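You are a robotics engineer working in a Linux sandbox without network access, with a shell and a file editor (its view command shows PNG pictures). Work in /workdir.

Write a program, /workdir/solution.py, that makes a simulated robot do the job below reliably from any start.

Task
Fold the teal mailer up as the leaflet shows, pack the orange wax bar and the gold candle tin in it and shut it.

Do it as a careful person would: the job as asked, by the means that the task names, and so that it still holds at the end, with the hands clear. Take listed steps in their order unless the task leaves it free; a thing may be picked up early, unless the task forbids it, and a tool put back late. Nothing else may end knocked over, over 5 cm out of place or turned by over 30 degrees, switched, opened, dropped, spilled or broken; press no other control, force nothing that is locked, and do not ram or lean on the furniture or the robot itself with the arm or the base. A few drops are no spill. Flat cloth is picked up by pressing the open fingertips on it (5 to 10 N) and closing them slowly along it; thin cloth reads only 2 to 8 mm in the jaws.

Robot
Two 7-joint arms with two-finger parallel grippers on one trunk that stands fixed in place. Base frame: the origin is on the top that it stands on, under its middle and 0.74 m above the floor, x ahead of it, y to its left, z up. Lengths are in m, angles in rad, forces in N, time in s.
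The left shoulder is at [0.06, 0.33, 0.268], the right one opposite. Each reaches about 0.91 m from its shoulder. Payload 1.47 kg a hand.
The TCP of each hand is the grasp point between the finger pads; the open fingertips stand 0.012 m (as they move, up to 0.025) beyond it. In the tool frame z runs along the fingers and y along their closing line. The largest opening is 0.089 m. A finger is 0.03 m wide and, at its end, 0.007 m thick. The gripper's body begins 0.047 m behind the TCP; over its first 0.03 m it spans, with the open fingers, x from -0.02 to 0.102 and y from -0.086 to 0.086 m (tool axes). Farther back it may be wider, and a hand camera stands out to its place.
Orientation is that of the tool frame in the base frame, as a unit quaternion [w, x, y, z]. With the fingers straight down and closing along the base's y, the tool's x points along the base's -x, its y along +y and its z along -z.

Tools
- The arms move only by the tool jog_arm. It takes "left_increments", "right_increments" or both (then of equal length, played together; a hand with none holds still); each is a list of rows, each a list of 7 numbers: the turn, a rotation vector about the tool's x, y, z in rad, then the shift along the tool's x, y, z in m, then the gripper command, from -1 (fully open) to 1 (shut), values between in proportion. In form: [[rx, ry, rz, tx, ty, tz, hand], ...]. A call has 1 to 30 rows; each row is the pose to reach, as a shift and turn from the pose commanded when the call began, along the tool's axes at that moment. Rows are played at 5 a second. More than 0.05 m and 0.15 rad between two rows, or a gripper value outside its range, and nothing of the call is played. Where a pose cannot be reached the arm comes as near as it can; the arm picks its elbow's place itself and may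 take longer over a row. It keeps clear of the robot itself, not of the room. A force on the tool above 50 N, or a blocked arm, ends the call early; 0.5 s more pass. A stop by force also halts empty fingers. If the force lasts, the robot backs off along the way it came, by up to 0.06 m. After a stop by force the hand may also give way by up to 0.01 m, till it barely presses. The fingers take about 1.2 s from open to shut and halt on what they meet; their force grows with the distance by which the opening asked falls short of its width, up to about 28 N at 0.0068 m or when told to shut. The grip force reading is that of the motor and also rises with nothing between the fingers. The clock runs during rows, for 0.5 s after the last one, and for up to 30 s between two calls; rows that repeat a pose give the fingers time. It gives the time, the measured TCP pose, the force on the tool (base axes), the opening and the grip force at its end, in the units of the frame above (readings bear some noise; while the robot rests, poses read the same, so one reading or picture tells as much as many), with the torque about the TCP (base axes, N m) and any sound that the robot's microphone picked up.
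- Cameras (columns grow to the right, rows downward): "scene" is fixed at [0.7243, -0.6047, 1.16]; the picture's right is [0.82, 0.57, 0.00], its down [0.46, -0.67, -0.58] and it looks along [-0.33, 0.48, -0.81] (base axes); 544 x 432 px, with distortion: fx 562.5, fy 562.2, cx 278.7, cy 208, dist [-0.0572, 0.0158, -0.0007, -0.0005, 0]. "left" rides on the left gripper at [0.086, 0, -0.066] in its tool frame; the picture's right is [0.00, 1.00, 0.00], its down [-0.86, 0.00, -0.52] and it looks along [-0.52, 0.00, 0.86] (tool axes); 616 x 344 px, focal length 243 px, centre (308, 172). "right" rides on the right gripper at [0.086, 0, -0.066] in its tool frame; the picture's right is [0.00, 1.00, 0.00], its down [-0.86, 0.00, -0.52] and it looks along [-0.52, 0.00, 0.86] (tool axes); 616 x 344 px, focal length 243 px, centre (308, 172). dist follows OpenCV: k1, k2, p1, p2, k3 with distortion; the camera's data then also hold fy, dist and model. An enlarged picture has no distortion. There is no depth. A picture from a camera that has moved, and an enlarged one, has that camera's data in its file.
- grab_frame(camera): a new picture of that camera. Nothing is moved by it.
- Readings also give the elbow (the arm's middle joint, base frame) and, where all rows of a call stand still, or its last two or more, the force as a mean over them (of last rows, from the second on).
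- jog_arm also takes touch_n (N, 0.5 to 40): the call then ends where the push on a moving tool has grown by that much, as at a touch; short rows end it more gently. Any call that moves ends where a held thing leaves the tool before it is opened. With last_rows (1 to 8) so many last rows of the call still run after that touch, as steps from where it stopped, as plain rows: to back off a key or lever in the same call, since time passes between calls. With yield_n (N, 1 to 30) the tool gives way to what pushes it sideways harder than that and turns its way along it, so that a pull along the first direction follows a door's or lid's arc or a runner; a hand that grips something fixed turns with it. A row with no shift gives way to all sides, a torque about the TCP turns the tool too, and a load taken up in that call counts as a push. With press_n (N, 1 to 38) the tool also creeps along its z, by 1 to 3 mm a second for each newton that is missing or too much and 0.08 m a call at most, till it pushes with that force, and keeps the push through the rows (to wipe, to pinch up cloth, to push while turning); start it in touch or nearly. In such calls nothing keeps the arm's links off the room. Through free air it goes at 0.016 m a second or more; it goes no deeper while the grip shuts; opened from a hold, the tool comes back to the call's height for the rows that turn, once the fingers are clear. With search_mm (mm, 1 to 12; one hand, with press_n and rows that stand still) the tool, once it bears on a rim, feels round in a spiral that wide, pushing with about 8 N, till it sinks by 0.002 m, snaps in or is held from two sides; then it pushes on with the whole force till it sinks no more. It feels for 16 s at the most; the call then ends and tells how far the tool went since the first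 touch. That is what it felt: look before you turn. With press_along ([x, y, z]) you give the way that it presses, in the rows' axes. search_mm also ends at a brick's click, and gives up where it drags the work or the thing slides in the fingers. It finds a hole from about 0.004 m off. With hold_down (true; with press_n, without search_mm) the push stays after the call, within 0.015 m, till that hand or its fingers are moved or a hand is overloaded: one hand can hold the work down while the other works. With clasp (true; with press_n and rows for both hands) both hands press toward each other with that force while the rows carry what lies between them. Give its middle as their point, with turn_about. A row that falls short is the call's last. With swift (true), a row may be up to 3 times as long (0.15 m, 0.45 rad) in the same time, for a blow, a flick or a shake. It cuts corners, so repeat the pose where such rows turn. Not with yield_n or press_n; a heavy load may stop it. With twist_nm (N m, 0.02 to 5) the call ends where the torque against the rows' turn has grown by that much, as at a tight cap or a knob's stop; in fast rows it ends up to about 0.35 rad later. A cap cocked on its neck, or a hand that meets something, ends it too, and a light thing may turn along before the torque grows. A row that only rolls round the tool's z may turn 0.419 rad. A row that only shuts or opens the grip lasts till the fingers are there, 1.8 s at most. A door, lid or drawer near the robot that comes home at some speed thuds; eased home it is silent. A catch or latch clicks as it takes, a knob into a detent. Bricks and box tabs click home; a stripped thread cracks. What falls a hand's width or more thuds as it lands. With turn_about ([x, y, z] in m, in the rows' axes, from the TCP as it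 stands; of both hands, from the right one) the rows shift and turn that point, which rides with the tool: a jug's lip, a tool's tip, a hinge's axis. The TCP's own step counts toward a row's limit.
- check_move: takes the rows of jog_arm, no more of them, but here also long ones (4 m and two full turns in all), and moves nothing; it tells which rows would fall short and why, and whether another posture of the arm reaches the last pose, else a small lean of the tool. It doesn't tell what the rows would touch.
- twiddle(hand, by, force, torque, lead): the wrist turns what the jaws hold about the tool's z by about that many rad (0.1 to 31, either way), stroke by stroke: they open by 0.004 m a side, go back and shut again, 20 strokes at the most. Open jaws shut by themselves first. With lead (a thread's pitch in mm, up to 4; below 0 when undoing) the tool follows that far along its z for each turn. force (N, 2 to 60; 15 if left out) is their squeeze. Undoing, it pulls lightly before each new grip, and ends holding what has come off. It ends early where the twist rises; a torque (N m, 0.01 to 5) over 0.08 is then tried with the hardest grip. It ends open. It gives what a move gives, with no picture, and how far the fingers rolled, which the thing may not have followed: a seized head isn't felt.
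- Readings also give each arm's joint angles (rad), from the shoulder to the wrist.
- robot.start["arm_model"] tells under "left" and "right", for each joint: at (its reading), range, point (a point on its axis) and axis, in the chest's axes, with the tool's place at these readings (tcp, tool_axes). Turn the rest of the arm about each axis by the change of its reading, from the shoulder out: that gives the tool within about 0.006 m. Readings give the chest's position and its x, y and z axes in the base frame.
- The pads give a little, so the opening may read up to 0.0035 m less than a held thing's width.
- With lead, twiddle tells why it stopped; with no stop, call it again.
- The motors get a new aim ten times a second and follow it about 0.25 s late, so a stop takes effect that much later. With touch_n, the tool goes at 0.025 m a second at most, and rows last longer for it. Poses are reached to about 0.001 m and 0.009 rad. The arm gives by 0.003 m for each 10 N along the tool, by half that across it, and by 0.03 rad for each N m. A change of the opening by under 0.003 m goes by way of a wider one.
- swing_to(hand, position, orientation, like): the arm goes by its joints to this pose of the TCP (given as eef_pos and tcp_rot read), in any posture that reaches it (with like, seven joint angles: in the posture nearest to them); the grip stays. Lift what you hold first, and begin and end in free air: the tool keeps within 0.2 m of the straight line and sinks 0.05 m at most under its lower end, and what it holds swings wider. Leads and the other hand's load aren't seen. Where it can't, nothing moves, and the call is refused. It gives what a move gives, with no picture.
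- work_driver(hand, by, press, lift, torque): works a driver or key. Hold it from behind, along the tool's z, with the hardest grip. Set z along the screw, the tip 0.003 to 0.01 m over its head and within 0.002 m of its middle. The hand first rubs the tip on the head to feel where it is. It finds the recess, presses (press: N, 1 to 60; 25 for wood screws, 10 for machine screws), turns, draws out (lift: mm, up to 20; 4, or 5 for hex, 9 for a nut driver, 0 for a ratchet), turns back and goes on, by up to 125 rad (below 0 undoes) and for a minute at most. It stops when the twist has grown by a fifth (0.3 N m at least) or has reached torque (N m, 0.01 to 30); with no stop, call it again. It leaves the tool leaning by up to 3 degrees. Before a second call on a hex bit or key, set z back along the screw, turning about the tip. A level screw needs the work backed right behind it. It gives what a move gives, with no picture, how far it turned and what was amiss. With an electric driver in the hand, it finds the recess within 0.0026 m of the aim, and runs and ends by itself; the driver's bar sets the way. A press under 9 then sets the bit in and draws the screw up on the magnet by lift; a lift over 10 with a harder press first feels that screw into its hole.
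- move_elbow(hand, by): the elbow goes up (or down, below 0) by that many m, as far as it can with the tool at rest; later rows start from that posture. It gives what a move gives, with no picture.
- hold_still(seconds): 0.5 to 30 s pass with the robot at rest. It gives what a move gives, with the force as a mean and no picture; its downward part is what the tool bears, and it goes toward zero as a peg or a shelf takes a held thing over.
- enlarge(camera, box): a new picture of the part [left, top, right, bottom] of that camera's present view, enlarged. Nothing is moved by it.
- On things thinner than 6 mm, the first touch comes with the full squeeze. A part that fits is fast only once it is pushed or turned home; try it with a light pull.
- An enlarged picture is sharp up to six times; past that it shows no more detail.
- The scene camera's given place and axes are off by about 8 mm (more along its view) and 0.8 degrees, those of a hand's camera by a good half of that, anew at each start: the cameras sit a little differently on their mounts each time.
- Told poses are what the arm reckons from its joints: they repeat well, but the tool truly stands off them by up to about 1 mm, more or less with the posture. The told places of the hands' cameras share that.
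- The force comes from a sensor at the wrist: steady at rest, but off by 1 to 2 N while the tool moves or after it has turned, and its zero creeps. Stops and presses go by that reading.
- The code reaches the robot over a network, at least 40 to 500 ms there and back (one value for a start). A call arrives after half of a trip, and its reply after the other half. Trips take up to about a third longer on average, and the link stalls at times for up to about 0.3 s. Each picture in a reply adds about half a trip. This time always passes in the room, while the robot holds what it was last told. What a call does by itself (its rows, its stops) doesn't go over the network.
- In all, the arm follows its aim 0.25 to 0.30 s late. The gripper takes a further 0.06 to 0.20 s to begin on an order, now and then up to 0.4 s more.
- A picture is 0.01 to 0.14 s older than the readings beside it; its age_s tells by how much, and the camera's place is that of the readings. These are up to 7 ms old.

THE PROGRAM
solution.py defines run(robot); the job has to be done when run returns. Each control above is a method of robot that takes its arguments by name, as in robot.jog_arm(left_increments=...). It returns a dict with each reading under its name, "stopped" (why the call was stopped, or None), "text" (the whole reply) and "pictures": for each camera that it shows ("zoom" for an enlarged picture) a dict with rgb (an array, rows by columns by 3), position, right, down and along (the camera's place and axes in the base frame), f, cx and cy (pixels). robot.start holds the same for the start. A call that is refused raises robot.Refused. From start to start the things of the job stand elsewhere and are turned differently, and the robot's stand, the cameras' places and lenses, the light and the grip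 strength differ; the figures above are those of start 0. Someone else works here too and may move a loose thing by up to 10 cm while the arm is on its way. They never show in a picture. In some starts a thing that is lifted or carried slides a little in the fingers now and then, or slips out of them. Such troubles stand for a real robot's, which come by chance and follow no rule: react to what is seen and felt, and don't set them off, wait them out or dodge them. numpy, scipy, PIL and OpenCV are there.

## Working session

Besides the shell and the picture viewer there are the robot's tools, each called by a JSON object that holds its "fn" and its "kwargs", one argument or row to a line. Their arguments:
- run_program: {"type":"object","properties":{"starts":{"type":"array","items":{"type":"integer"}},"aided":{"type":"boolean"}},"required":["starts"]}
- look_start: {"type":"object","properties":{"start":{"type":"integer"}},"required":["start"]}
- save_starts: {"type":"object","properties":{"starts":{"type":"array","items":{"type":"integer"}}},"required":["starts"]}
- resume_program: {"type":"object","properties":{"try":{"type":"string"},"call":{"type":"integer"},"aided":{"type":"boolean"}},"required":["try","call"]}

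Start 0 reads:
time_s: 0.0
left_eef_pos: [0.4329, 0.1646, 0.2958]
left_tcp_rot: [0.0, 0.0, 1.0, 0.0]
left_force: [0.0, 0.0, 0.0]
left_torque: [0.0, 0.0, 0.0]
left_finger_gap: 0.0888
left_gripper_force: 0.1
left_joint angles: [0.693, -0.248, -0.244, 2.096, -0.063, 1.286, -2.669]
left_elbow: [0.0511, 0.3541, 0.5651]
right_eef_pos: [0.4286, -0.1746, 0.3049]
right_tcp_rot: [0.0, 0.001, 1.0, 0.0]
right_force: [0.0, 0.0, 0.0]
right_torque: [0.0, 0.0, 0.0]
right_finger_gap: 0.0888
right_gripper_force: 0.0
right_joint angles: [1.435, -0.447, -0.853, 2.084, -0.339, 1.372, -2.44]
right_elbow: [0.086, -0.4297, 0.5471]
chest position: [-0.0001, 0.0001, 0.2679]
chest axes: [[1.0, -0.0002, 0.0], [0.0002, 1.0, 0.0], [0.0, 0.0, 1.0]]
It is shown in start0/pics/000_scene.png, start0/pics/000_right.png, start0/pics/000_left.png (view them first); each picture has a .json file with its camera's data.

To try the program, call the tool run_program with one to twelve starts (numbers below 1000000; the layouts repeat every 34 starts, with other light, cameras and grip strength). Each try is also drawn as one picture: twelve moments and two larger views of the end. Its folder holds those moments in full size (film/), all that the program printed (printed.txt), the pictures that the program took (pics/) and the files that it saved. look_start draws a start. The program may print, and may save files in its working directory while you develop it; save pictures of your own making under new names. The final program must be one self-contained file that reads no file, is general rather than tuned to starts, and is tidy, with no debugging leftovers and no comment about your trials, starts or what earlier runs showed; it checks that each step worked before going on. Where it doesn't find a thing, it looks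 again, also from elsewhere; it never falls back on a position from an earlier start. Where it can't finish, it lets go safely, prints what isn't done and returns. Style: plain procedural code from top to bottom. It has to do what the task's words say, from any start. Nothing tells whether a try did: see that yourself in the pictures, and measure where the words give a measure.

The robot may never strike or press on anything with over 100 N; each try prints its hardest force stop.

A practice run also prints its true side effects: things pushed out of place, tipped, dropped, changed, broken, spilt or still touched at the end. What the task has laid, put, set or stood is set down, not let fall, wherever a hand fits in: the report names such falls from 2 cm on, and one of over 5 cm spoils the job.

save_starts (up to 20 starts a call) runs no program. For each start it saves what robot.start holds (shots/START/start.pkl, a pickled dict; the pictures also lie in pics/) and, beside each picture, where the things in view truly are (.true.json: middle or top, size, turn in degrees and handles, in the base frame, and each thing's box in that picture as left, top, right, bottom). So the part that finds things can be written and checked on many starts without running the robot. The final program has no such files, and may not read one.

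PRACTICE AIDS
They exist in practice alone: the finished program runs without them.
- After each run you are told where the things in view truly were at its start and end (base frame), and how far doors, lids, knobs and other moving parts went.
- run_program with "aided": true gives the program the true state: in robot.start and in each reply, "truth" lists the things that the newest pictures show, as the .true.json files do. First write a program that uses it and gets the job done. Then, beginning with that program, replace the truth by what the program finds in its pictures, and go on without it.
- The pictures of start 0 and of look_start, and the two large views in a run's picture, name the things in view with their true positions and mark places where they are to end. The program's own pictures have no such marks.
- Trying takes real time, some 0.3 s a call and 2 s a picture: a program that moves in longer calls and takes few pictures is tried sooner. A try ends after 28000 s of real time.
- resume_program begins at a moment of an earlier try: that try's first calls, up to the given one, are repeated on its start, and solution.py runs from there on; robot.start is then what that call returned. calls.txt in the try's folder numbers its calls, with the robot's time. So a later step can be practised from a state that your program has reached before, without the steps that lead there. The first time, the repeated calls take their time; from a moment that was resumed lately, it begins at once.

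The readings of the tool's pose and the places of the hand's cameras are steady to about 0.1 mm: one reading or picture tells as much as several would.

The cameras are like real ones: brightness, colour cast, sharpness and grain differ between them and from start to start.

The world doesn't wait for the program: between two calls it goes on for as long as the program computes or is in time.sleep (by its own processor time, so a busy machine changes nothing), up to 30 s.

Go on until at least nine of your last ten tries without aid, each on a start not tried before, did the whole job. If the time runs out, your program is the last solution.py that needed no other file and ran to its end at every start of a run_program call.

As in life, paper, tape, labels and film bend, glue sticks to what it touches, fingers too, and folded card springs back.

```bash
cd /workdir; ls -laR . | head -50; for f in start0/pics/*.json; do echo $f; cat $f; echo; done; nproc; free -g; python3 -V
```

```text
.:
total 16
drwxr-xr-x  4 agent agent 4096 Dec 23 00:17 .
drwxr-xr-x 22 root  root  4096 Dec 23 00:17 ..
drwxr-xr-x  2 agent agent 4096 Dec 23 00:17 pics
drwxr-xr-x  3 agent agent 4096 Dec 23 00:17 start0

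./pics:
total 8
drwxr-xr-x 2 agent agent 4096 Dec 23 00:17 .
drwxr-xr-x 4 agent agent 4096 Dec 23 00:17 ..

./start0:
total 12
drwxr-xr-x 3 agent agent 4096 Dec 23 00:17 .
drwxr-xr-x 4 agent agent 4096 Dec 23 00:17 ..
drwxr-xr-x 2 agent agent 4096 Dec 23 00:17 pics

./start0/pics:
total 1044
drwxr-xr-x 2 agent agent   4096 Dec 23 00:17 .
drwxr-xr-x 3 agent agent   4096 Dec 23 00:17 ..
-rw-r--r-- 1 agent agent    194 Jan  1  1970 000_left.json
-rw-r--r-- 1 agent agent 351333 Jan  1  1970 000_left.png
-rw-r--r-- 1 agent agent    195 Jan  1  1970 000_right.json
-rw-r--r-- 1 agent agent 344886 Jan  1  1970 000_right.png
-rw-r--r-- 1 agent agent    274 Jan  1  1970 000_scene.json
-rw-r--r-- 1 agent agent 347984 Jan  1  1970 000_scene.png
start0/pics/000_left.json
{"position": [0.3462, 0.1634, 0.361], "right": [0.0002, 1.0, 0.0004], "down": [0.8555, -0.0004, 0.5177], "along": [0.5177, 0.0002, -0.8555], "f": 242.6, "cx": 308.0, "cy": 172.0, "age_s": 0.049}
start0/pics/000_right.json
{"position": [0.3423, -0.1754, 0.371], "right": [0.0014, 1.0, 0.0006], "down": [0.8552, -0.0015, 0.5183], "along": [0.5183, -0.0003, -0.8552], "f": 242.6, "cx": 308.0, "cy": 172.0, "age_s": 0.05}
start0/pics/000_scene.json
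{"position": [0.7243, -0.6047, 1.16], "right": [0.8233, 0.5676, 0.0], "down": [0.4624, -0.6707, -0.58], "along": [-0.3292, 0.4775, -0.8146], "f": 562.5, "cx": 278.7, "cy": 208.0, "fy": 562.2, "dist": [-0.0572, 0.0158, -0.0007, -0.0005, 0], "model": "radial", "age_s": 0.042}
2
               total        used        free      shared  buff/cache   available
Mem:               3           0           3           0           0           3
Swap:              0           0           0
Python 3.13.15
```

View /workdir/start0/pics/000_scene.png

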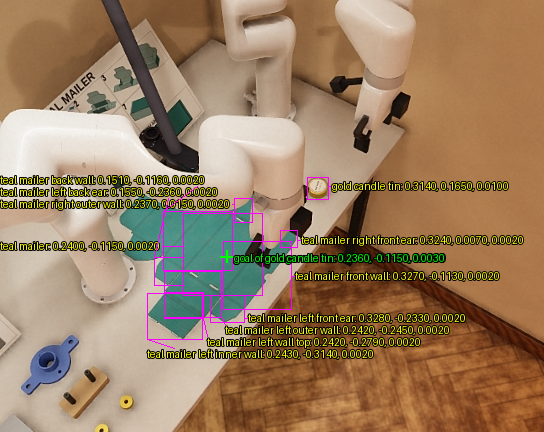

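View /workdir/start0/pics/000_right.png

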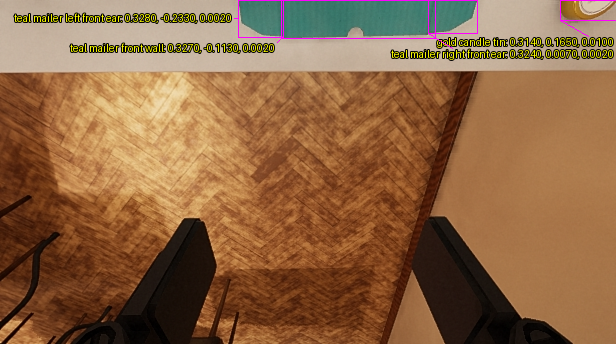

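View /workdir/start0/pics/000_left.png

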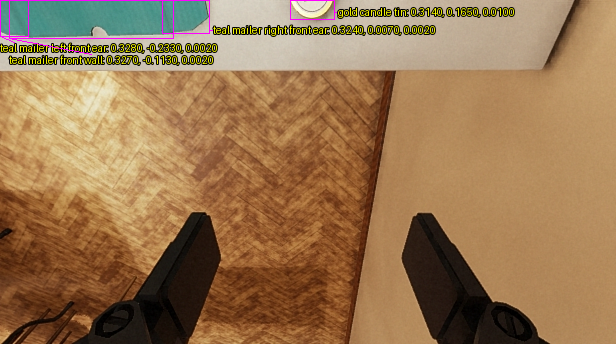

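{"fn": "save_starts", "kwargs": {
  "starts": [0,1,2,3,4,5,6,7,8,9,10,11,12,13,14,15,16,17,18,19]
}}

```text
shots/0: start.pkl, pics/000_scene.true.json, pics/000_right.true.json, pics/000_left.true.json
shots/1: start.pkl, pics/000_scene.true.json, pics/000_right.true.json, pics/000_left.true.json
shots/2: start.pkl, pics/000_scene.true.json, pics/000_right.true.json, pics/000_left.true.json
shots/3: start.pkl, pics/000_scene.true.json, pics/000_right.true.json, pics/000_left.true.json
shots/4: start.pkl, pics/000_scene.true.json, pics/000_right.true.json, pics/000_left.true.json
shots/5: start.pkl, pics/000_scene.true.json, pics/000_right.true.json, pics/000_left.true.json
shots/6: start.pkl, pics/000_scene.true.json, pics/000_right.true.json, pics/000_left.true.json
shots/7: start.pkl, pics/000_scene.true.json, pics/000_right.true.json, pics/000_left.true.json
shots/8: start.pkl, pics/000_scene.true.json, pics/000_right.true.json, pics/000_left.true.json
shots/9: start.pkl, pics/000_scene.true.json, pics/000_right.true.json, pics/000_left.true.json
shots/10: start.pkl, pics/000_scene.true.json, pics/000_right.true.json, pics/000_left.true.json
shots/11: start.pkl, pics/000_scene.true.json, pics/000_right.true.json, pics/000_left.true.json
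shots/12: start.pkl, pics/000_scene.true.json, pics/000_right.true.json, pics/000_left.true.json
shots/13: start.pkl, pics/000_scene.true.json, pics/000_right.true.json, pics/000_left.true.json
shots/14: start.pkl, pics/000_scene.true.json, pics/000_right.true.json, pics/000_left.true.json
shots/15: start.pkl, pics/000_scene.true.json, pics/000_right.true.json, pics/000_left.true.json
shots/16: start.pkl, pics/000_scene.true.json, pics/000_right.true.json, pics/000_left.true.json
shots/17: start.pkl, pics/000_scene.true.json, pics/000_right.true.json, pics/000_left.true.json
shots/18: start.pkl, pics/000_scene.true.json, pics/000_right.true.json, pics/000_left.true.json
shots/19: start.pkl, pics/000_scene.true.json, pics/000_right.true.json, pics/000_left.true.json
```

{"fn": "look_start", "kwargs": {
  "start": 1
}}

```text
time_s: 0.0
left_eef_pos: [0.3935, 0.2433, 0.2895]
left_tcp_rot: [-0.001, 0.0, 1.0, -0.002]
left_force: [0.0, 0.0, 0.0]
left_torque: [0.0, 0.0, 0.0]
left_finger_gap: 0.0887
left_gripper_force: 0.1
left_joint angles: [0.384, -0.459, -0.108, 2.3, -0.047, 1.3, -2.841]
left_elbow: [-0.015, 0.366, 0.554]
right_eef_pos: [0.3802, -0.0939, 0.2995]
right_tcp_rot: [0.0, 0.001, 1.0, -0.001]
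right_force: [0.0, 0.0, 0.0]
right_torque: [0.0, 0.0, 0.0]
right_finger_gap: 0.0887
right_gripper_force: 0.0
right_joint angles: [0.86, -0.279, -0.197, 2.117, -0.058, 1.3, -2.454]
right_elbow: [0.047, -0.3601, 0.5639]
chest position: [-0.0, 0.0002, 0.2682]
chest axes: [[1.0, -0.0002, 0.0], [0.0002, 1.0, 0.0], [0.0, 0.0, 1.0]]
pictures: runs/002_start1/pics/000_scene.png, runs/002_start1/pics/000_right.png, runs/002_start1/pics/000_left.png
```

```bash
cd /workdir; ls shots/0 shots/0/pics; cat shots/0/pics/000_scene.true.json; echo; python3 -c "
import pickle
s=pickle.load(open('shots/0/start.pkl','rb'))
for k,v in s.items():
    if k!='pictures': print(k,':',v)
for k,v in s['pictures'].items(): print(k,{a:(b if a!='rgb' else b.shape) for a,b in v.items()})
"; pip list 2>/dev/null
```

```text
shots/0:
pics
start.pkl

shots/0/pics:
000_left.json
000_left.png
000_left.true.json
000_right.json
000_right.png
000_right.true.json
000_scene.json
000_scene.png
000_scene.true.json
{"time_s": 0.0, "things": [{"name": "teal mailer", "centre": [0.24, -0.115, 0.002], "size": [0.196, 0.113, 0.003], "yaw": 91.0, "tilt": 0, "foot_top_z": [0.0, 0.003], "box": [183, 213, 262, 295]}, {"name": "teal mailer inside", "top": [0.236, -0.115, 0.003], "size": [0.152, 0.086], "yaw": 91.0}, {"name": "gold candle tin", "centre": [0.314, 0.165, 0.01], "size": [0.054, 0.054, 0.02], "yaw": 108.0, "tilt": 0, "foot_top_z": [0.0, 0.021], "box": [307, 177, 328, 199]}, {"name": "teal mailer left front ear", "centre": [0.328, -0.233, 0.002], "handles": [[0.325, -0.253, 0.002]], "moves": "turns", "axis": [-1.0, -0.02, 0.0], "pivot": [0.33, -0.208, 0.002], "now": -0.0, "shut_open": [90.0, 0.0], "box": [210, 295, 244, 322]}, {"name": "teal mailer front wall", "centre": [0.327, -0.113, 0.002], "moves": "turns",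 "axis": [0.02, -1.0, 0.0], "pivot": [0.296, -0.114, 0.002], "now": 0.0, "shut_open": [90.0, 0.0], "box": [223, 241, 291, 309]}, {"name": "teal mailer right front ear", "centre": [0.324, 0.007, 0.002], "handles": [[0.32, 0.026, 0.002]], "moves": "turns", "axis": [1.0, 0.02, 0.0], "pivot": [0.327, -0.018, 0.002], "now": -0.0, "shut_open": [90.0, 0.0], "box": [280, 230, 297, 247]}, {"name": "teal mailer left outer wall", "centre": [0.242, -0.245, 0.002], "moves": "turns", "axis": [-1.0, -0.02, 0.0], "pivot": [0.241, -0.213, 0.002], "now": 0.0, "shut_open": [90.0, 0.0], "box": [164, 271, 221, 317]}, {"name": "teal mailer left wall top", "centre": [0.242, -0.279, 0.002], "moves": "turns", "axis": [-1.0, -0.02, 0.0], "pivot": [0.242, -0.276, 0.002], "now": 0.0, "shut_open": [90.0, 0.0], "box": [164, 292, 203, 318]}, {"name": "teal mailer left inner wall", "centre": [0.243, -0.314, 0.002], "handles": [[0.243, -0.337, 0.002]], "moves": "turns", "axis": [-1.0, -0.02, 0.0], "pivot": [0.242, -0.283, 0.002], "now": 0.0, "shut_open": [90.0, 0.0], "box": [147, 293, 202, 339]}, {"name": "teal mailer right outer wall", "centre": [0.237, 0.015, 0.002], "moves": "turns", "axis": [1.0, 0.02, 0.0], "pivot": [0.238, -0.016, 0.002], "now": -0.0, "shut_open": [90.0, 0.0], "box": [234, 198, 252, 222]}, {"name": "teal mailer left back ear", "centre": [0.155, -0.236, 0.002], "handles": [[0.159, -0.255, 0.002]], "moves": "turns", "axis": [-1.0, -0.02, 0.0], "pivot": [0.152, -0.211, 0.002], "now": 0.0, "shut_open": [90.0, 0.0], "box": [154, 257, 183, 285]}, {"name": "teal mailer back wall", "centre": [0.151, -0.116, 0.002], "moves": "turns", "axis": [-0.02, 1.0, 0.0], "pivot": [0.183, -0.116, 0.002], "now": -0.0, "shut_open": [90.0, 0.0], "box": [163, 211, 232, 270]}]}
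stopped : None
text : time_s: 0.0
left_eef_pos: [0.4329, 0.1646, 0.2958]
left_tcp_rot: [0.0, 0.0, 1.0, 0.0]
left_force: [0.0, 0.0, 0.0]
left_torque: [0.0, 0.0, 0.0]
left_finger_gap: 0.0888
left_gripper_force: 0.1
left_joint angles: [0.693, -0.248, -0.244, 2.096, -0.063, 1.286, -2.669]
left_elbow: [0.0511, 0.3541, 0.5651]
right_eef_pos: [0.4286, -0.1746, 0.3049]
right_tcp_rot: [0.0, 0.001, 1.0, 0.0]
right_force: [0.0, 0.0, 0.0]
right_torque: [0.0, 0.0, 0.0]
right_finger_gap: 0.0888
right_gripper_force: 0.0
right_joint angles: [1.435, -0.447, -0.853, 2.084, -0.339, 1.372, -2.44]
right_elbow: [0.086, -0.4297, 0.5471]
chest position: [-0.0001, 0.0001, 0.2679]
chest axes: [[1.0, -0.0002, 0.0], [0.0002, 1.0, 0.0], [0.0, 0.0, 1.0]]
time_s : 0.0
left_eef_pos : [0.4329, 0.1646, 0.2958]
left_tcp_rot : [0.0, 0.0, 1.0, 0.0]
left_force : [0.0, 0.0, 0.0]
left_torque : [0.0, 0.0, 0.0]
left_finger_gap : 0.0888
left_gripper_force : 0.1
left_joint angles : [0.693, -0.248, -0.244, 2.096, -0.063, 1.286, -2.669]
left_elbow : [0.0511, 0.3541, 0.5651]
right_eef_pos : [0.4286, -0.1746, 0.3049]
right_tcp_rot : [0.0, 0.001, 1.0, 0.0]
right_force : [0.0, 0.0, 0.0]
right_torque : [0.0, 0.0, 0.0]
right_finger_gap : 0.0888
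right_gripper_force : 0.0
right_joint angles : [1.435, -0.447, -0.853, 2.084, -0.339, 1.372, -2.44]
right_elbow : [0.086, -0.4297, 0.5471]
chest position : [-0.0001, 0.0001, 0.2679]
chest axes : [[1.0, -0.0002, 0.0], [0.0002, 1.0, 0.0], [0.0, 0.0, 1.0]]
arm_model : {'left': {'at': [0.69202, -0.24749, -0.2447, 2.09666, -0.06231, 1.28578, -2.66878], 'range': [[-3.05433, 3.05433], [-2.02458, 2.05949], [-3.05433, 3.05433], [-0.05236, 3.15905], [-3.05433, 3.05433], [-1.65806, 3.10669], [-3.05433, 3.05433]], 'point': [[0.06, 0.33, 0.0], [0.06, 0.33, 0.0], [0.0048, 0.3758, 0.2841], [0.0509, 0.3541, 0.2966], [0.3652, 0.199, 0.2745], [0.3652, 0.199, 0.2745], [0.4329, 0.1645, 0.1775]], 'axis': [[0.0, 0.0, -1.0], [0.6382, 0.7699, 0.0], [0.1885, -0.1563, -0.9696], [0.4383, 0.8969, -0.0593], [-0.8547, 0.4363, 0.2812], [0.4548, 0.8906, 0.0004], [-0.0001, -0.0004, 1.0]], 'slides': [False, False, False, False, False, False, False], 'tcp': [0.4329, 0.1645, 0.0277], 'tool_axes': [[-1.0, -0.0007, -0.0001], [-0.0007, 1.0, 0.0004], [0.0001, 0.0004, -1.0]]}, 'right': {'at': [1.43379, -0.44611, -0.85329, 2.0848, -0.33807, 1.37218, -2.44014], 'range': [[-3.05433, 3.05433], [-2.02458, 2.05949], [-3.05433, 3.05433], [-0.05236, 3.15905], [-3.05433, 3.05433], [-1.65806, 3.10669], [-3.05433, 3.05433]], 'point': [[0.06, -0.33, 0.0], [0.06, -0.33, 0.0], [0.0427, -0.4552, 0.2644], [0.0862, -0.4298, 0.2792], [0.3704, -0.2237, 0.2837], [0.3704, -0.2237, 0.2837], [0.4286, -0.1746, 0.1867]], 'axis': [[0.0, 0.0, 1.0], [-0.9906, 0.1366, 0.0], [-0.0589, -0.4275, 0.9021], [-0.5585, 0.7631, 0.3251], [0.7495, 0.6322, -0.1964], [-0.6448, 0.7644, -0.0002], [0.0008, 0.0005, -1.0]], 'slides': [False, False, False, False, False, False, False], 'tcp': [0.4287, -0.1745, 0.0369], 'tool_axes': [[-1.0, 0.0007, -0.0008], [0.0007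, 1.0, 0.0005], [0.0008, 0.0005, -1.0]]}}
scene {'position': array([ 0.7243, -0.6047,  1.16  ]), 'right': array([0.8233, 0.5676, 0.    ]), 'down': array([ 0.4624, -0.6707, -0.58  ]), 'along': array([-0.3292,  0.4775, -0.8146]), 'f': 562.5, 'cx': 278.7, 'cy': 208.0, 'fy': 562.2, 'dist': array([-0.0572,  0.0158, -0.0007, -0.0005,  0.    ]), 'model': 'radial', 'age_s': 0.042, 'rgb': (432, 544, 3)}
right {'position': array([ 0.3423, -0.1754,  0.371 ]), 'right': array([1.4e-03, 1.0e+00, 6.0e-04]), 'down': array([ 0.8552, -0.0015,  0.5183]), 'along': array([ 5.183e-01, -3.000e-04, -8.552e-01]), 'f': 242.6, 'cx': 308.0, 'cy': 172.0, 'age_s': 0.05, 'rgb': (344, 616, 3)}
left {'position': array([0.3462, 0.1634, 0.361 ]), 'right': array([2.e-04, 1.e+00, 4.e-04]), 'down': array([ 8.555e-01, -4.000e-04,  5.177e-01]), 'along': array([ 5.177e-01,  2.000e-04, -8.555e-01]), 'f': 242.6, 'cx': 308.0, 'cy': 172.0, 'age_s': 0.049, 'rgb': (344, 616, 3)}
```

View /workdir/runs/002_start1/pics/000_scene.png

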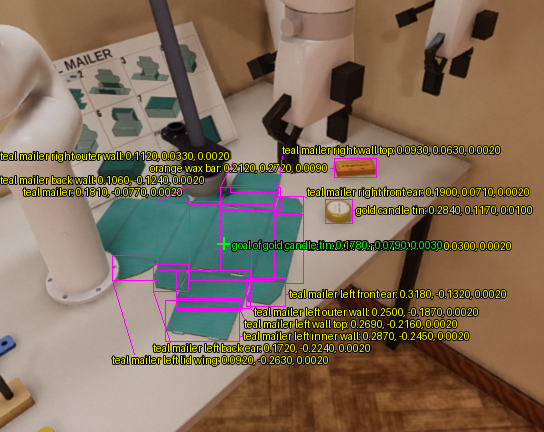

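{"fn": "save_starts", "kwargs": {
  "starts": [20,21,22,23,24,25,26,27,28,29,30,31,32,33]
}}

```text
shots/20: start.pkl, pics/000_scene.true.json, pics/000_right.true.json, pics/000_left.true.json
shots/21: start.pkl, pics/000_scene.true.json, pics/000_right.true.json, pics/000_left.true.json
shots/22: start.pkl, pics/000_scene.true.json, pics/000_right.true.json, pics/000_left.true.json
shots/23: start.pkl, pics/000_scene.true.json, pics/000_right.true.json, pics/000_left.true.json
shots/24: start.pkl, pics/000_scene.true.json, pics/000_right.true.json, pics/000_left.true.json
shots/25: start.pkl, pics/000_scene.true.json, pics/000_right.true.json, pics/000_left.true.json
shots/26: start.pkl, pics/000_scene.true.json, pics/000_right.true.json, pics/000_left.true.json
shots/27: start.pkl, pics/000_scene.true.json, pics/000_right.true.json, pics/000_left.true.json
shots/28: start.pkl, pics/000_scene.true.json, pics/000_right.true.json, pics/000_left.true.json
shots/29: start.pkl, pics/000_scene.true.json, pics/000_right.true.json, pics/000_left.true.json
shots/30: start.pkl, pics/000_scene.true.json, pics/000_right.true.json, pics/000_left.true.json
shots/31: start.pkl, pics/000_scene.true.json, pics/000_right.true.json, pics/000_left.true.json
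shots/32: start.pkl, pics/000_scene.true.json, pics/000_right.true.json, pics/000_left.true.json
shots/33: start.pkl, pics/000_scene.true.json, pics/000_right.true.json, pics/000_left.true.json
```

```bash
cd /workdir; mkdir -p tools view; cat > tools/summ.py <<'E'
import json,pickle,glob,numpy as np,cv2
for s in range(34):
    T={}
    for c in ('scene','left','right'):
        for t in json.load(open(f'shots/{s}/pics/000_{c}.true.json'))['things']: T[t['name']]=t
    st=pickle.load(open(f'shots/{s}/start.pkl','rb'))
    print(s,end=' ')
    for n in T:
        if 'moves' not in T[n] and 'inside' not in n: print(n[:12],T[n].get('centre'),T[n].get('size'),T[n].get('yaw'),end=' | ')
    print()
    print('     ',st['left_eef_pos'],st['right_eef_pos'],st['pictures']['scene']['position'],st['pictures']['scene']['f'],st['pictures']['left']['f'], st['chest position'])
ims=[pickle.load(open(f'shots/{s}/start.pkl','rb'))['pictures']['scene']['rgb'][:,:,::-1].copy() for s in range(34)]
for i,im in enumerate(ims): cv2.putText(im,str(i),(5,25),0,0.9,(0,255,255),2)
ims+= [ims[0]*0]*2
for k in range(4):
    cv2.imwrite(f'view/starts{k}.png',np.vstack([np.hstack(ims[k*9+r*3:k*9+r*3+3]) for r in range(3)]))
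E
python3 tools/summ.py
```

```text
0 teal mailer [0.24, -0.115, 0.002] [0.196, 0.113, 0.003] 91.0 | gold candle  [0.314, 0.165, 0.01] [0.054, 0.054, 0.02] 108.0 | 
      [0.4329, 0.1646, 0.2958] [0.4286, -0.1746, 0.3049] [ 0.7243 -0.6047  1.16  ] 562.5 242.6 [-0.0001, 0.0001, 0.2679]
1 teal mailer [0.181, -0.077, 0.002] [0.196, 0.113, 0.003] 122.0 | orange wax b [0.212, 0.272, 0.009] [0.09, 0.042, 0.017] -130.0 | gold candle  [0.284, 0.117, 0.01] [0.054, 0.054, 0.02] -51.0 | 
      [0.3935, 0.2433, 0.2895] [0.3802, -0.0939, 0.2995] [ 0.7109 -0.5002  0.6176] 473.7 242.6 [-0.0, 0.0002, 0.2682]
2 teal mailer [0.217, -0.103, 0.002] [0.196, 0.113, 0.003] 83.0 | orange wax b [0.299, 0.221, 0.009] [0.09, 0.042, 0.017] -103.0 | 
      [0.4525, 0.3735, 0.3206] [0.3828, -0.0821, 0.2838] [ 0.548  -0.4276  0.8715] 452.6 242.6 [0.0, 0.0001, 0.268]
3 teal mailer [0.203, -0.082, 0.002] [0.196, 0.113, 0.003] 89.0 | orange wax b [0.259, 0.335, 0.009] [0.09, 0.042, 0.017] -96.0 | gold candle  [0.138, 0.22, 0.01] [0.054, 0.054, 0.02] 99.0 | 
      [0.3889, 0.3469, 0.2983] [0.5329, -0.0975, 0.2392] [0.3811 0.0689 1.0703] 453.1 242.6 [-0.0, 0.0001, 0.2681]
4 teal mailer [0.262, -0.079, 0.002] [0.196, 0.113, 0.003] 94.0 | orange wax b [0.176, 0.265, 0.009] [0.09, 0.042, 0.017] -58.0 | gold candle  [0.28, 0.234, 0.01] [0.054, 0.054, 0.02] 70.0 | 
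      [0.363, 0.2869, 0.3196] [0.38, -0.0961, 0.3217] [ 0.9758 -1.5618  1.4021] 562.5 242.6 [0.0, 0.0001, 0.2679]
5 teal mailer [0.247, -0.039, 0.002] [0.196, 0.113, 0.003] 86.0 | orange wax b [0.118, 0.197, 0.009] [0.09, 0.042, 0.017] -126.0 | gold candle  [0.239, 0.288, 0.01] [0.054, 0.054, 0.02] 115.0 | 
      [0.4166, 0.3342, 0.3412] [0.4561, -0.0787, 0.2547] [0.406  0.1927 0.9795] 370.3 242.6 [0.0001, -0.0, 0.268]
6 teal mailer [0.23, -0.027, 0.002] [0.196, 0.113, 0.003] 98.0 | orange wax b [0.055, 0.193, 0.009] [0.09, 0.042, 0.017] -69.0 | 
      [0.3834, 0.3723, 0.3329] [0.5357, -0.0225, 0.2756] [-0.1012  0.0272  0.7762] 300.3 242.6 [-0.0002, 0.0001, 0.268]
7 teal mailer [0.202, -0.067, 0.002] [0.196, 0.113, 0.003] 68.0 | orange wax b [0.062, 0.224, 0.009] [0.09, 0.042, 0.017] -45.0 | gold candle  [0.222, 0.341, 0.01] [0.054, 0.054, 0.02] 115.0 | 
      [0.3561, 0.2958, 0.3248] [0.4624, -0.0128, 0.2693] [ 0.5686 -0.5195  0.6721] 496.1 242.6 [-0.0001, -0.0001, 0.2681]
8 teal mailer [0.225, -0.05, 0.002] [0.196, 0.113, 0.003] 82.0 | orange wax b [0.365, 0.164, 0.009] [0.09, 0.042, 0.017] -101.0 | gold candle  [0.23, 0.331, 0.01] [0.054, 0.054, 0.02] -83.0 | 
      [0.4028, 0.3508, 0.2614] [0.3906, -0.0304, 0.3026] [ 0.7388 -1.2924  1.0523] 562.5 242.6 [0.0, 0.0, 0.268]
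9 teal mailer [0.214, -0.101, 0.002] [0.196, 0.113, 0.003] 92.0 | orange wax b [0.116, 0.17, 0.009] [0.09, 0.042, 0.017] 42.0 | gold candle  [0.242, 0.221, 0.01] [0.054, 0.054, 0.02] 159.0 | 
      [0.4231, 0.1874, 0.2895] [0.4517, -0.0999, 0.2718] [ 0.3039 -0.0575  1.0021] 542.1 242.6 [-0.0, 0.0001, 0.2679]
10 teal mailer [0.263, -0.04, 0.002] [0.196, 0.113, 0.003] 102.0 | orange wax b [0.346, 0.266, 0.009] [0.09, 0.042, 0.017] 85.0 | gold candle  [0.101, 0.129, 0.01] [0.054, 0.054, 0.02] -174.0 | 
      [0.3856, 0.2558, 0.2874] [0.4583, -0.0628, 0.2738] [0.3282 0.203  1.0305] 368.2 242.6 [-0.0001, 0.0, 0.268]
11 teal mailer [0.166, -0.048, 0.002] [0.196, 0.113, 0.003] 104.0 | orange wax b [0.221, 0.314, 0.009] [0.09, 0.042, 0.017] -111.0 | gold candle  [0.005, 0.158, 0.01] [0.054, 0.054, 0.02] -2.0 | 
      [0.4198, 0.3908, 0.2801] [0.4607, 0.0437, 0.2729] [0.2915 0.0379 1.0632] 468.9 242.6 [-0.0002, 0.0002, 0.268]
12 teal mailer [0.238, -0.053, 0.002] [0.196, 0.113, 0.003] 94.0 | orange wax b [0.292, 0.266, 0.009] [0.09, 0.042, 0.017] 115.0 | gold candle  [0.103, 0.135, 0.01] [0.054, 0.054, 0.02] 157.0 | 
      [0.4458, 0.3418, 0.2753] [0.3791, -0.0977, 0.2967] [0.3157 0.1243 1.0295] 342.2 242.6 [0.0001, 0.0, 0.268]
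13 teal mailer [0.182, -0.13, 0.002] [0.196, 0.113, 0.003] 60.0 | orange wax b [0.078, 0.227, 0.009] [0.09, 0.042, 0.017] -34.0 | gold candle  [0.229, 0.197, 0.01] [0.054, 0.054, 0.02] 6.0 | 
      [0.4117, 0.2115, 0.2992] [0.3572, -0.1606, 0.3342] [0.4084 0.1316 0.9911] 363.6 242.6 [-0.0001, 0.0, 0.2681]
14 teal mailer [0.183, -0.141, 0.002] [0.196, 0.113, 0.003] 102.0 | orange wax b [0.199, 0.263, 0.009] [0.09, 0.042, 0.017] 49.0 | gold candle  [0.305, 0.139, 0.01] [0.054, 0.054, 0.02] 160.0 | 
      [0.3606, 0.1523, 0.3365] [0.4095, -0.2154, 0.3162] [ 0.3717 -0.0083  1.0258] 368.7 242.6 [0.0002, 0.0, 0.268]
15 teal mailer [0.287, -0.12, 0.002] [0.196, 0.113, 0.003] 108.0 | orange wax b [0.076, 0.148, 0.009] [0.09, 0.042, 0.017] -159.0 | gold candle  [0.297, 0.297, 0.01] [0.054, 0.054, 0.02] 71.0 | 
      [0.3637, 0.145, 0.3355] [0.4432, -0.1361, 0.2627] [-0.0932  0.0143  0.7792] 262.0 242.6 [-0.0003, 0.0001, 0.2682]
16 teal mailer [0.179, -0.06, 0.002] [0.196, 0.113, 0.003] 65.0 | orange wax b [0.237, 0.28, 0.009] [0.09, 0.042, 0.017] -28.0 | gold candle  [0.297, 0.18, 0.01] [0.054, 0.054, 0.02] 146.0 | 
      [0.5179, 0.4146, 0.3043] [0.5485, -0.0545, 0.2622] [-0.1014  0.0226  0.7747] 295.8 242.6 [-0.0, -0.0001, 0.2682]
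17 teal mailer [0.291, -0.129, 0.002] [0.196, 0.113, 0.003] 93.0 | orange wax b [0.157, 0.147, 0.009] [0.09, 0.042, 0.017] -35.0 | gold candle  [0.177, 0.261, 0.01] [0.054, 0.054, 0.02] 143.0 | 
      [0.4369, 0.154, 0.2395] [0.4421, -0.1366, 0.2794] [0.331  0.0209 1.0044] 398.8 242.6 [0.0001, 0.0001, 0.2678]
18 teal mailer [0.134, 0.065, 0.002] [0.196, 0.113, 0.003] -101.0 | orange wax b [0.194, -0.212, 0.009] [0.09, 0.042, 0.017] -125.0 | gold candle  [0.185, -0.38, 0.01] [0.054, 0.054, 0.02] -60.0 | leaflet [0.523, -0.025, 0.133] [0.42, 0.193, 0.265] -89.0 | 
      [0.4626, -0.0104, 0.3214] [0.2683, -0.3771, 0.24] [-0.0713  0.0743  0.986 ] 436.9 242.6 [-0.0001, -0.0001, 0.2681]
19 teal mailer [0.12, -0.143, 0.002] [0.196, 0.113, 0.003] 86.0 | orange wax b [0.078, 0.135, 0.009] [0.09, 0.042, 0.017] -4.0 | gold candle  [0.173, 0.179, 0.01] [0.054, 0.054, 0.02] -96.0 | thumb nut [0.193, -0.515, 0.008] [0.027, 0.027, 0.015] -90.0 | vent pipe [0.108, -0.522, 0.039] [0.012, 0.012, 0.053] -90.0 | 
      [0.387, 0.0605, 0.3199] [0.4102, -0.316, 0.2539] [ 0.6723 -0.6671  0.4592] 442.6 242.6 [-0.0001, -0.0001, 0.2681]
20 teal mailer [0.211, -0.128, 0.002] [0.196, 0.113, 0.003] 100.0 | orange wax b [0.185, 0.208, 0.009] [0.09, 0.042, 0.017] -46.0 | gold candle  [0.331, 0.281, 0.01] [0.054, 0.054, 0.02] 90.0 | 
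      [0.4086, 0.2172, 0.3067] [0.3631, -0.1462, 0.3168] [0.3768 0.1578 1.0447] 348.3 242.6 [-0.0001, -0.0, 0.2678]
21 teal mailer [0.205, -0.096, 0.002] [0.196, 0.113, 0.003] 82.0 | orange wax b [0.3, 0.2, 0.009] [0.09, 0.042, 0.017] -83.0 | gold candle  [0.097, 0.196, 0.01] [0.054, 0.054, 0.02] -45.0 | 
      [0.3986, 0.2353, 0.2712] [0.379, -0.0994, 0.321] [ 0.7969 -0.9604  0.762 ] 562.5 242.6 [0.0001, -0.0001, 0.268]
22 teal mailer [0.209, -0.142, 0.002] [0.196, 0.113, 0.003] 77.0 | orange wax b [0.145, 0.141, 0.009] [0.09, 0.042, 0.017] -72.0 | gold candle  [0.324, 0.323, 0.01] [0.054, 0.054, 0.02] -133.0 | 
      [0.4165, 0.2016, 0.3057] [0.438, -0.1501, 0.2917] [0.3979 0.0968 1.082 ] 329.2 242.6 [0.0, -0.0001, 0.2683]
23 teal mailer [0.233, -0.142, 0.002] [0.196, 0.113, 0.003] 118.0 | orange wax b [0.233, 0.194, 0.009] [0.09, 0.042, 0.017] -3.0 | gold candle  [0.283, 0.277, 0.01] [0.054, 0.054, 0.02] 53.0 | 
      [0.4254, 0.1825, 0.2834] [0.4376, -0.1516, 0.2719] [ 1.2474 -1.4304  1.4342] 562.5 242.6 [-0.0, 0.0001, 0.2679]
24 teal mailer [0.213, -0.022, 0.002] [0.196, 0.113, 0.003] 66.0 | orange wax b [0.218, 0.345, 0.009] [0.09, 0.042, 0.017] 177.0 | gold candle  [0.204, 0.224, 0.01] [0.054, 0.054, 0.02] 43.0 | 
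      [0.3642, 0.3903, 0.3415] [0.463, 0.0077, 0.2819] [0.446  0.1292 1.0065] 460.6 242.6 [0.0, 0.0001, 0.2679]
25 teal mailer [0.262, -0.112, 0.002] [0.196, 0.113, 0.003] 101.0 | orange wax b [0.284, 0.213, 0.009] [0.09, 0.042, 0.017] 96.0 | gold candle  [0.365, 0.219, 0.01] [0.054, 0.054, 0.02] 85.0 | 
      [0.4067, 0.2212, 0.3263] [0.4283, -0.1745, 0.2839] [ 0.7633 -0.5465  0.7373] 461.9 242.6 [0.0, -0.0001, 0.268]
26 teal mailer [0.24, -0.143, 0.002] [0.196, 0.113, 0.003] 61.0 | orange wax b [0.299, 0.142, 0.009] [0.09, 0.042, 0.017] -161.0 | gold candle  [0.085, 0.177, 0.01] [0.054, 0.054, 0.02] -107.0 | 
      [0.3741, 0.115, 0.3229] [0.3969, -0.2381, 0.2854] [ 0.5196 -0.0283  0.9558] 430.9 242.6 [0.0001, 0.0002, 0.2679]
27 teal mailer [0.219, -0.096, 0.002] [0.196, 0.113, 0.003] 100.0 | orange wax b [0.063, 0.193, 0.009] [0.09, 0.042, 0.017] 125.0 | 
      [0.4544, 0.3899, 0.3268] [0.3882, -0.0547, 0.3297] [ 0.5709 -0.504   0.8101] 506.0 242.6 [-0.0, -0.0002, 0.268]
28 teal mailer [0.162, 0.003, 0.002] [0.196, 0.113, 0.003] 55.0 | orange wax b [0.171, 0.291, 0.009] [0.09, 0.042, 0.017] -64.0 | gold candle  [0.312, 0.304, 0.01] [0.054, 0.054, 0.02] 88.0 | 
      [0.2902, 0.3607, 0.2893] [0.4602, 0.0468, 0.2322] [ 0.6778 -0.6027  0.4701] 448.6 242.6 [0.0001, -0.0001, 0.2679]
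29 teal mailer [0.226, -0.002, 0.002] [0.196, 0.113, 0.003] 58.0 | orange wax b [0.216, 0.284, 0.009] [0.09, 0.042, 0.017] 167.0 | gold candle  [0.279, 0.361, 0.01] [0.054, 0.054, 0.02] -87.0 | 
      [0.3796, 0.443, 0.326] [0.4546, 0.0864, 0.2393] [0.4642 0.2792 1.0566] 364.4 242.6 [-0.0, 0.0002, 0.268]
30 teal mailer [0.166, -0.05, 0.002] [0.196, 0.113, 0.003] 74.0 | gold candle  [0.298, 0.222, 0.01] [0.054, 0.054, 0.02] 6.0 | 
      [0.3774, 0.3776, 0.3305] [0.4627, -0.0147, 0.2684] [0.4316 0.3298 1.3661] 492.5 242.6 [0.0001, 0.0002, 0.268]
31 teal mailer [0.233, -0.036, 0.002] [0.196, 0.113, 0.003] 73.0 | orange wax b [0.159, 0.237, 0.009] [0.09, 0.042, 0.017] 5.0 | gold candle  [0.295, 0.328, 0.01] [0.054, 0.054, 0.02] -140.0 | 
      [0.349, 0.4037, 0.3414] [0.492, 0.0241, 0.2804] [0.4102 0.3167 0.9888] 352.3 242.6 [-0.0001, 0.0, 0.268]
32 teal mailer [0.269, -0.121, 0.002] [0.196, 0.113, 0.003] 91.0 | orange wax b [0.12, 0.139, 0.009] [0.09, 0.042, 0.017] 64.0 | gold candle  [0.326, 0.192, 0.01] [0.054, 0.054, 0.02] -53.0 | 
      [0.3737, 0.1184, 0.3229] [0.4228, -0.1885, 0.3122] [-0.1008 -0.0079  0.7724] 282.3 242.6 [0.0001, 0.0001, 0.268]
33 teal mailer [0.192, -0.083, 0.002] [0.196, 0.113, 0.003] 90.0 | orange wax b [0.051, 0.126, 0.009] [0.09, 0.042, 0.017] 146.0 | 
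      [0.3798, 0.265, 0.3199] [0.5335, -0.023, 0.2438] [0.4142 0.4142 1.351 ] 489.9 242.6 [0.0001, 0.0, 0.2681]
```

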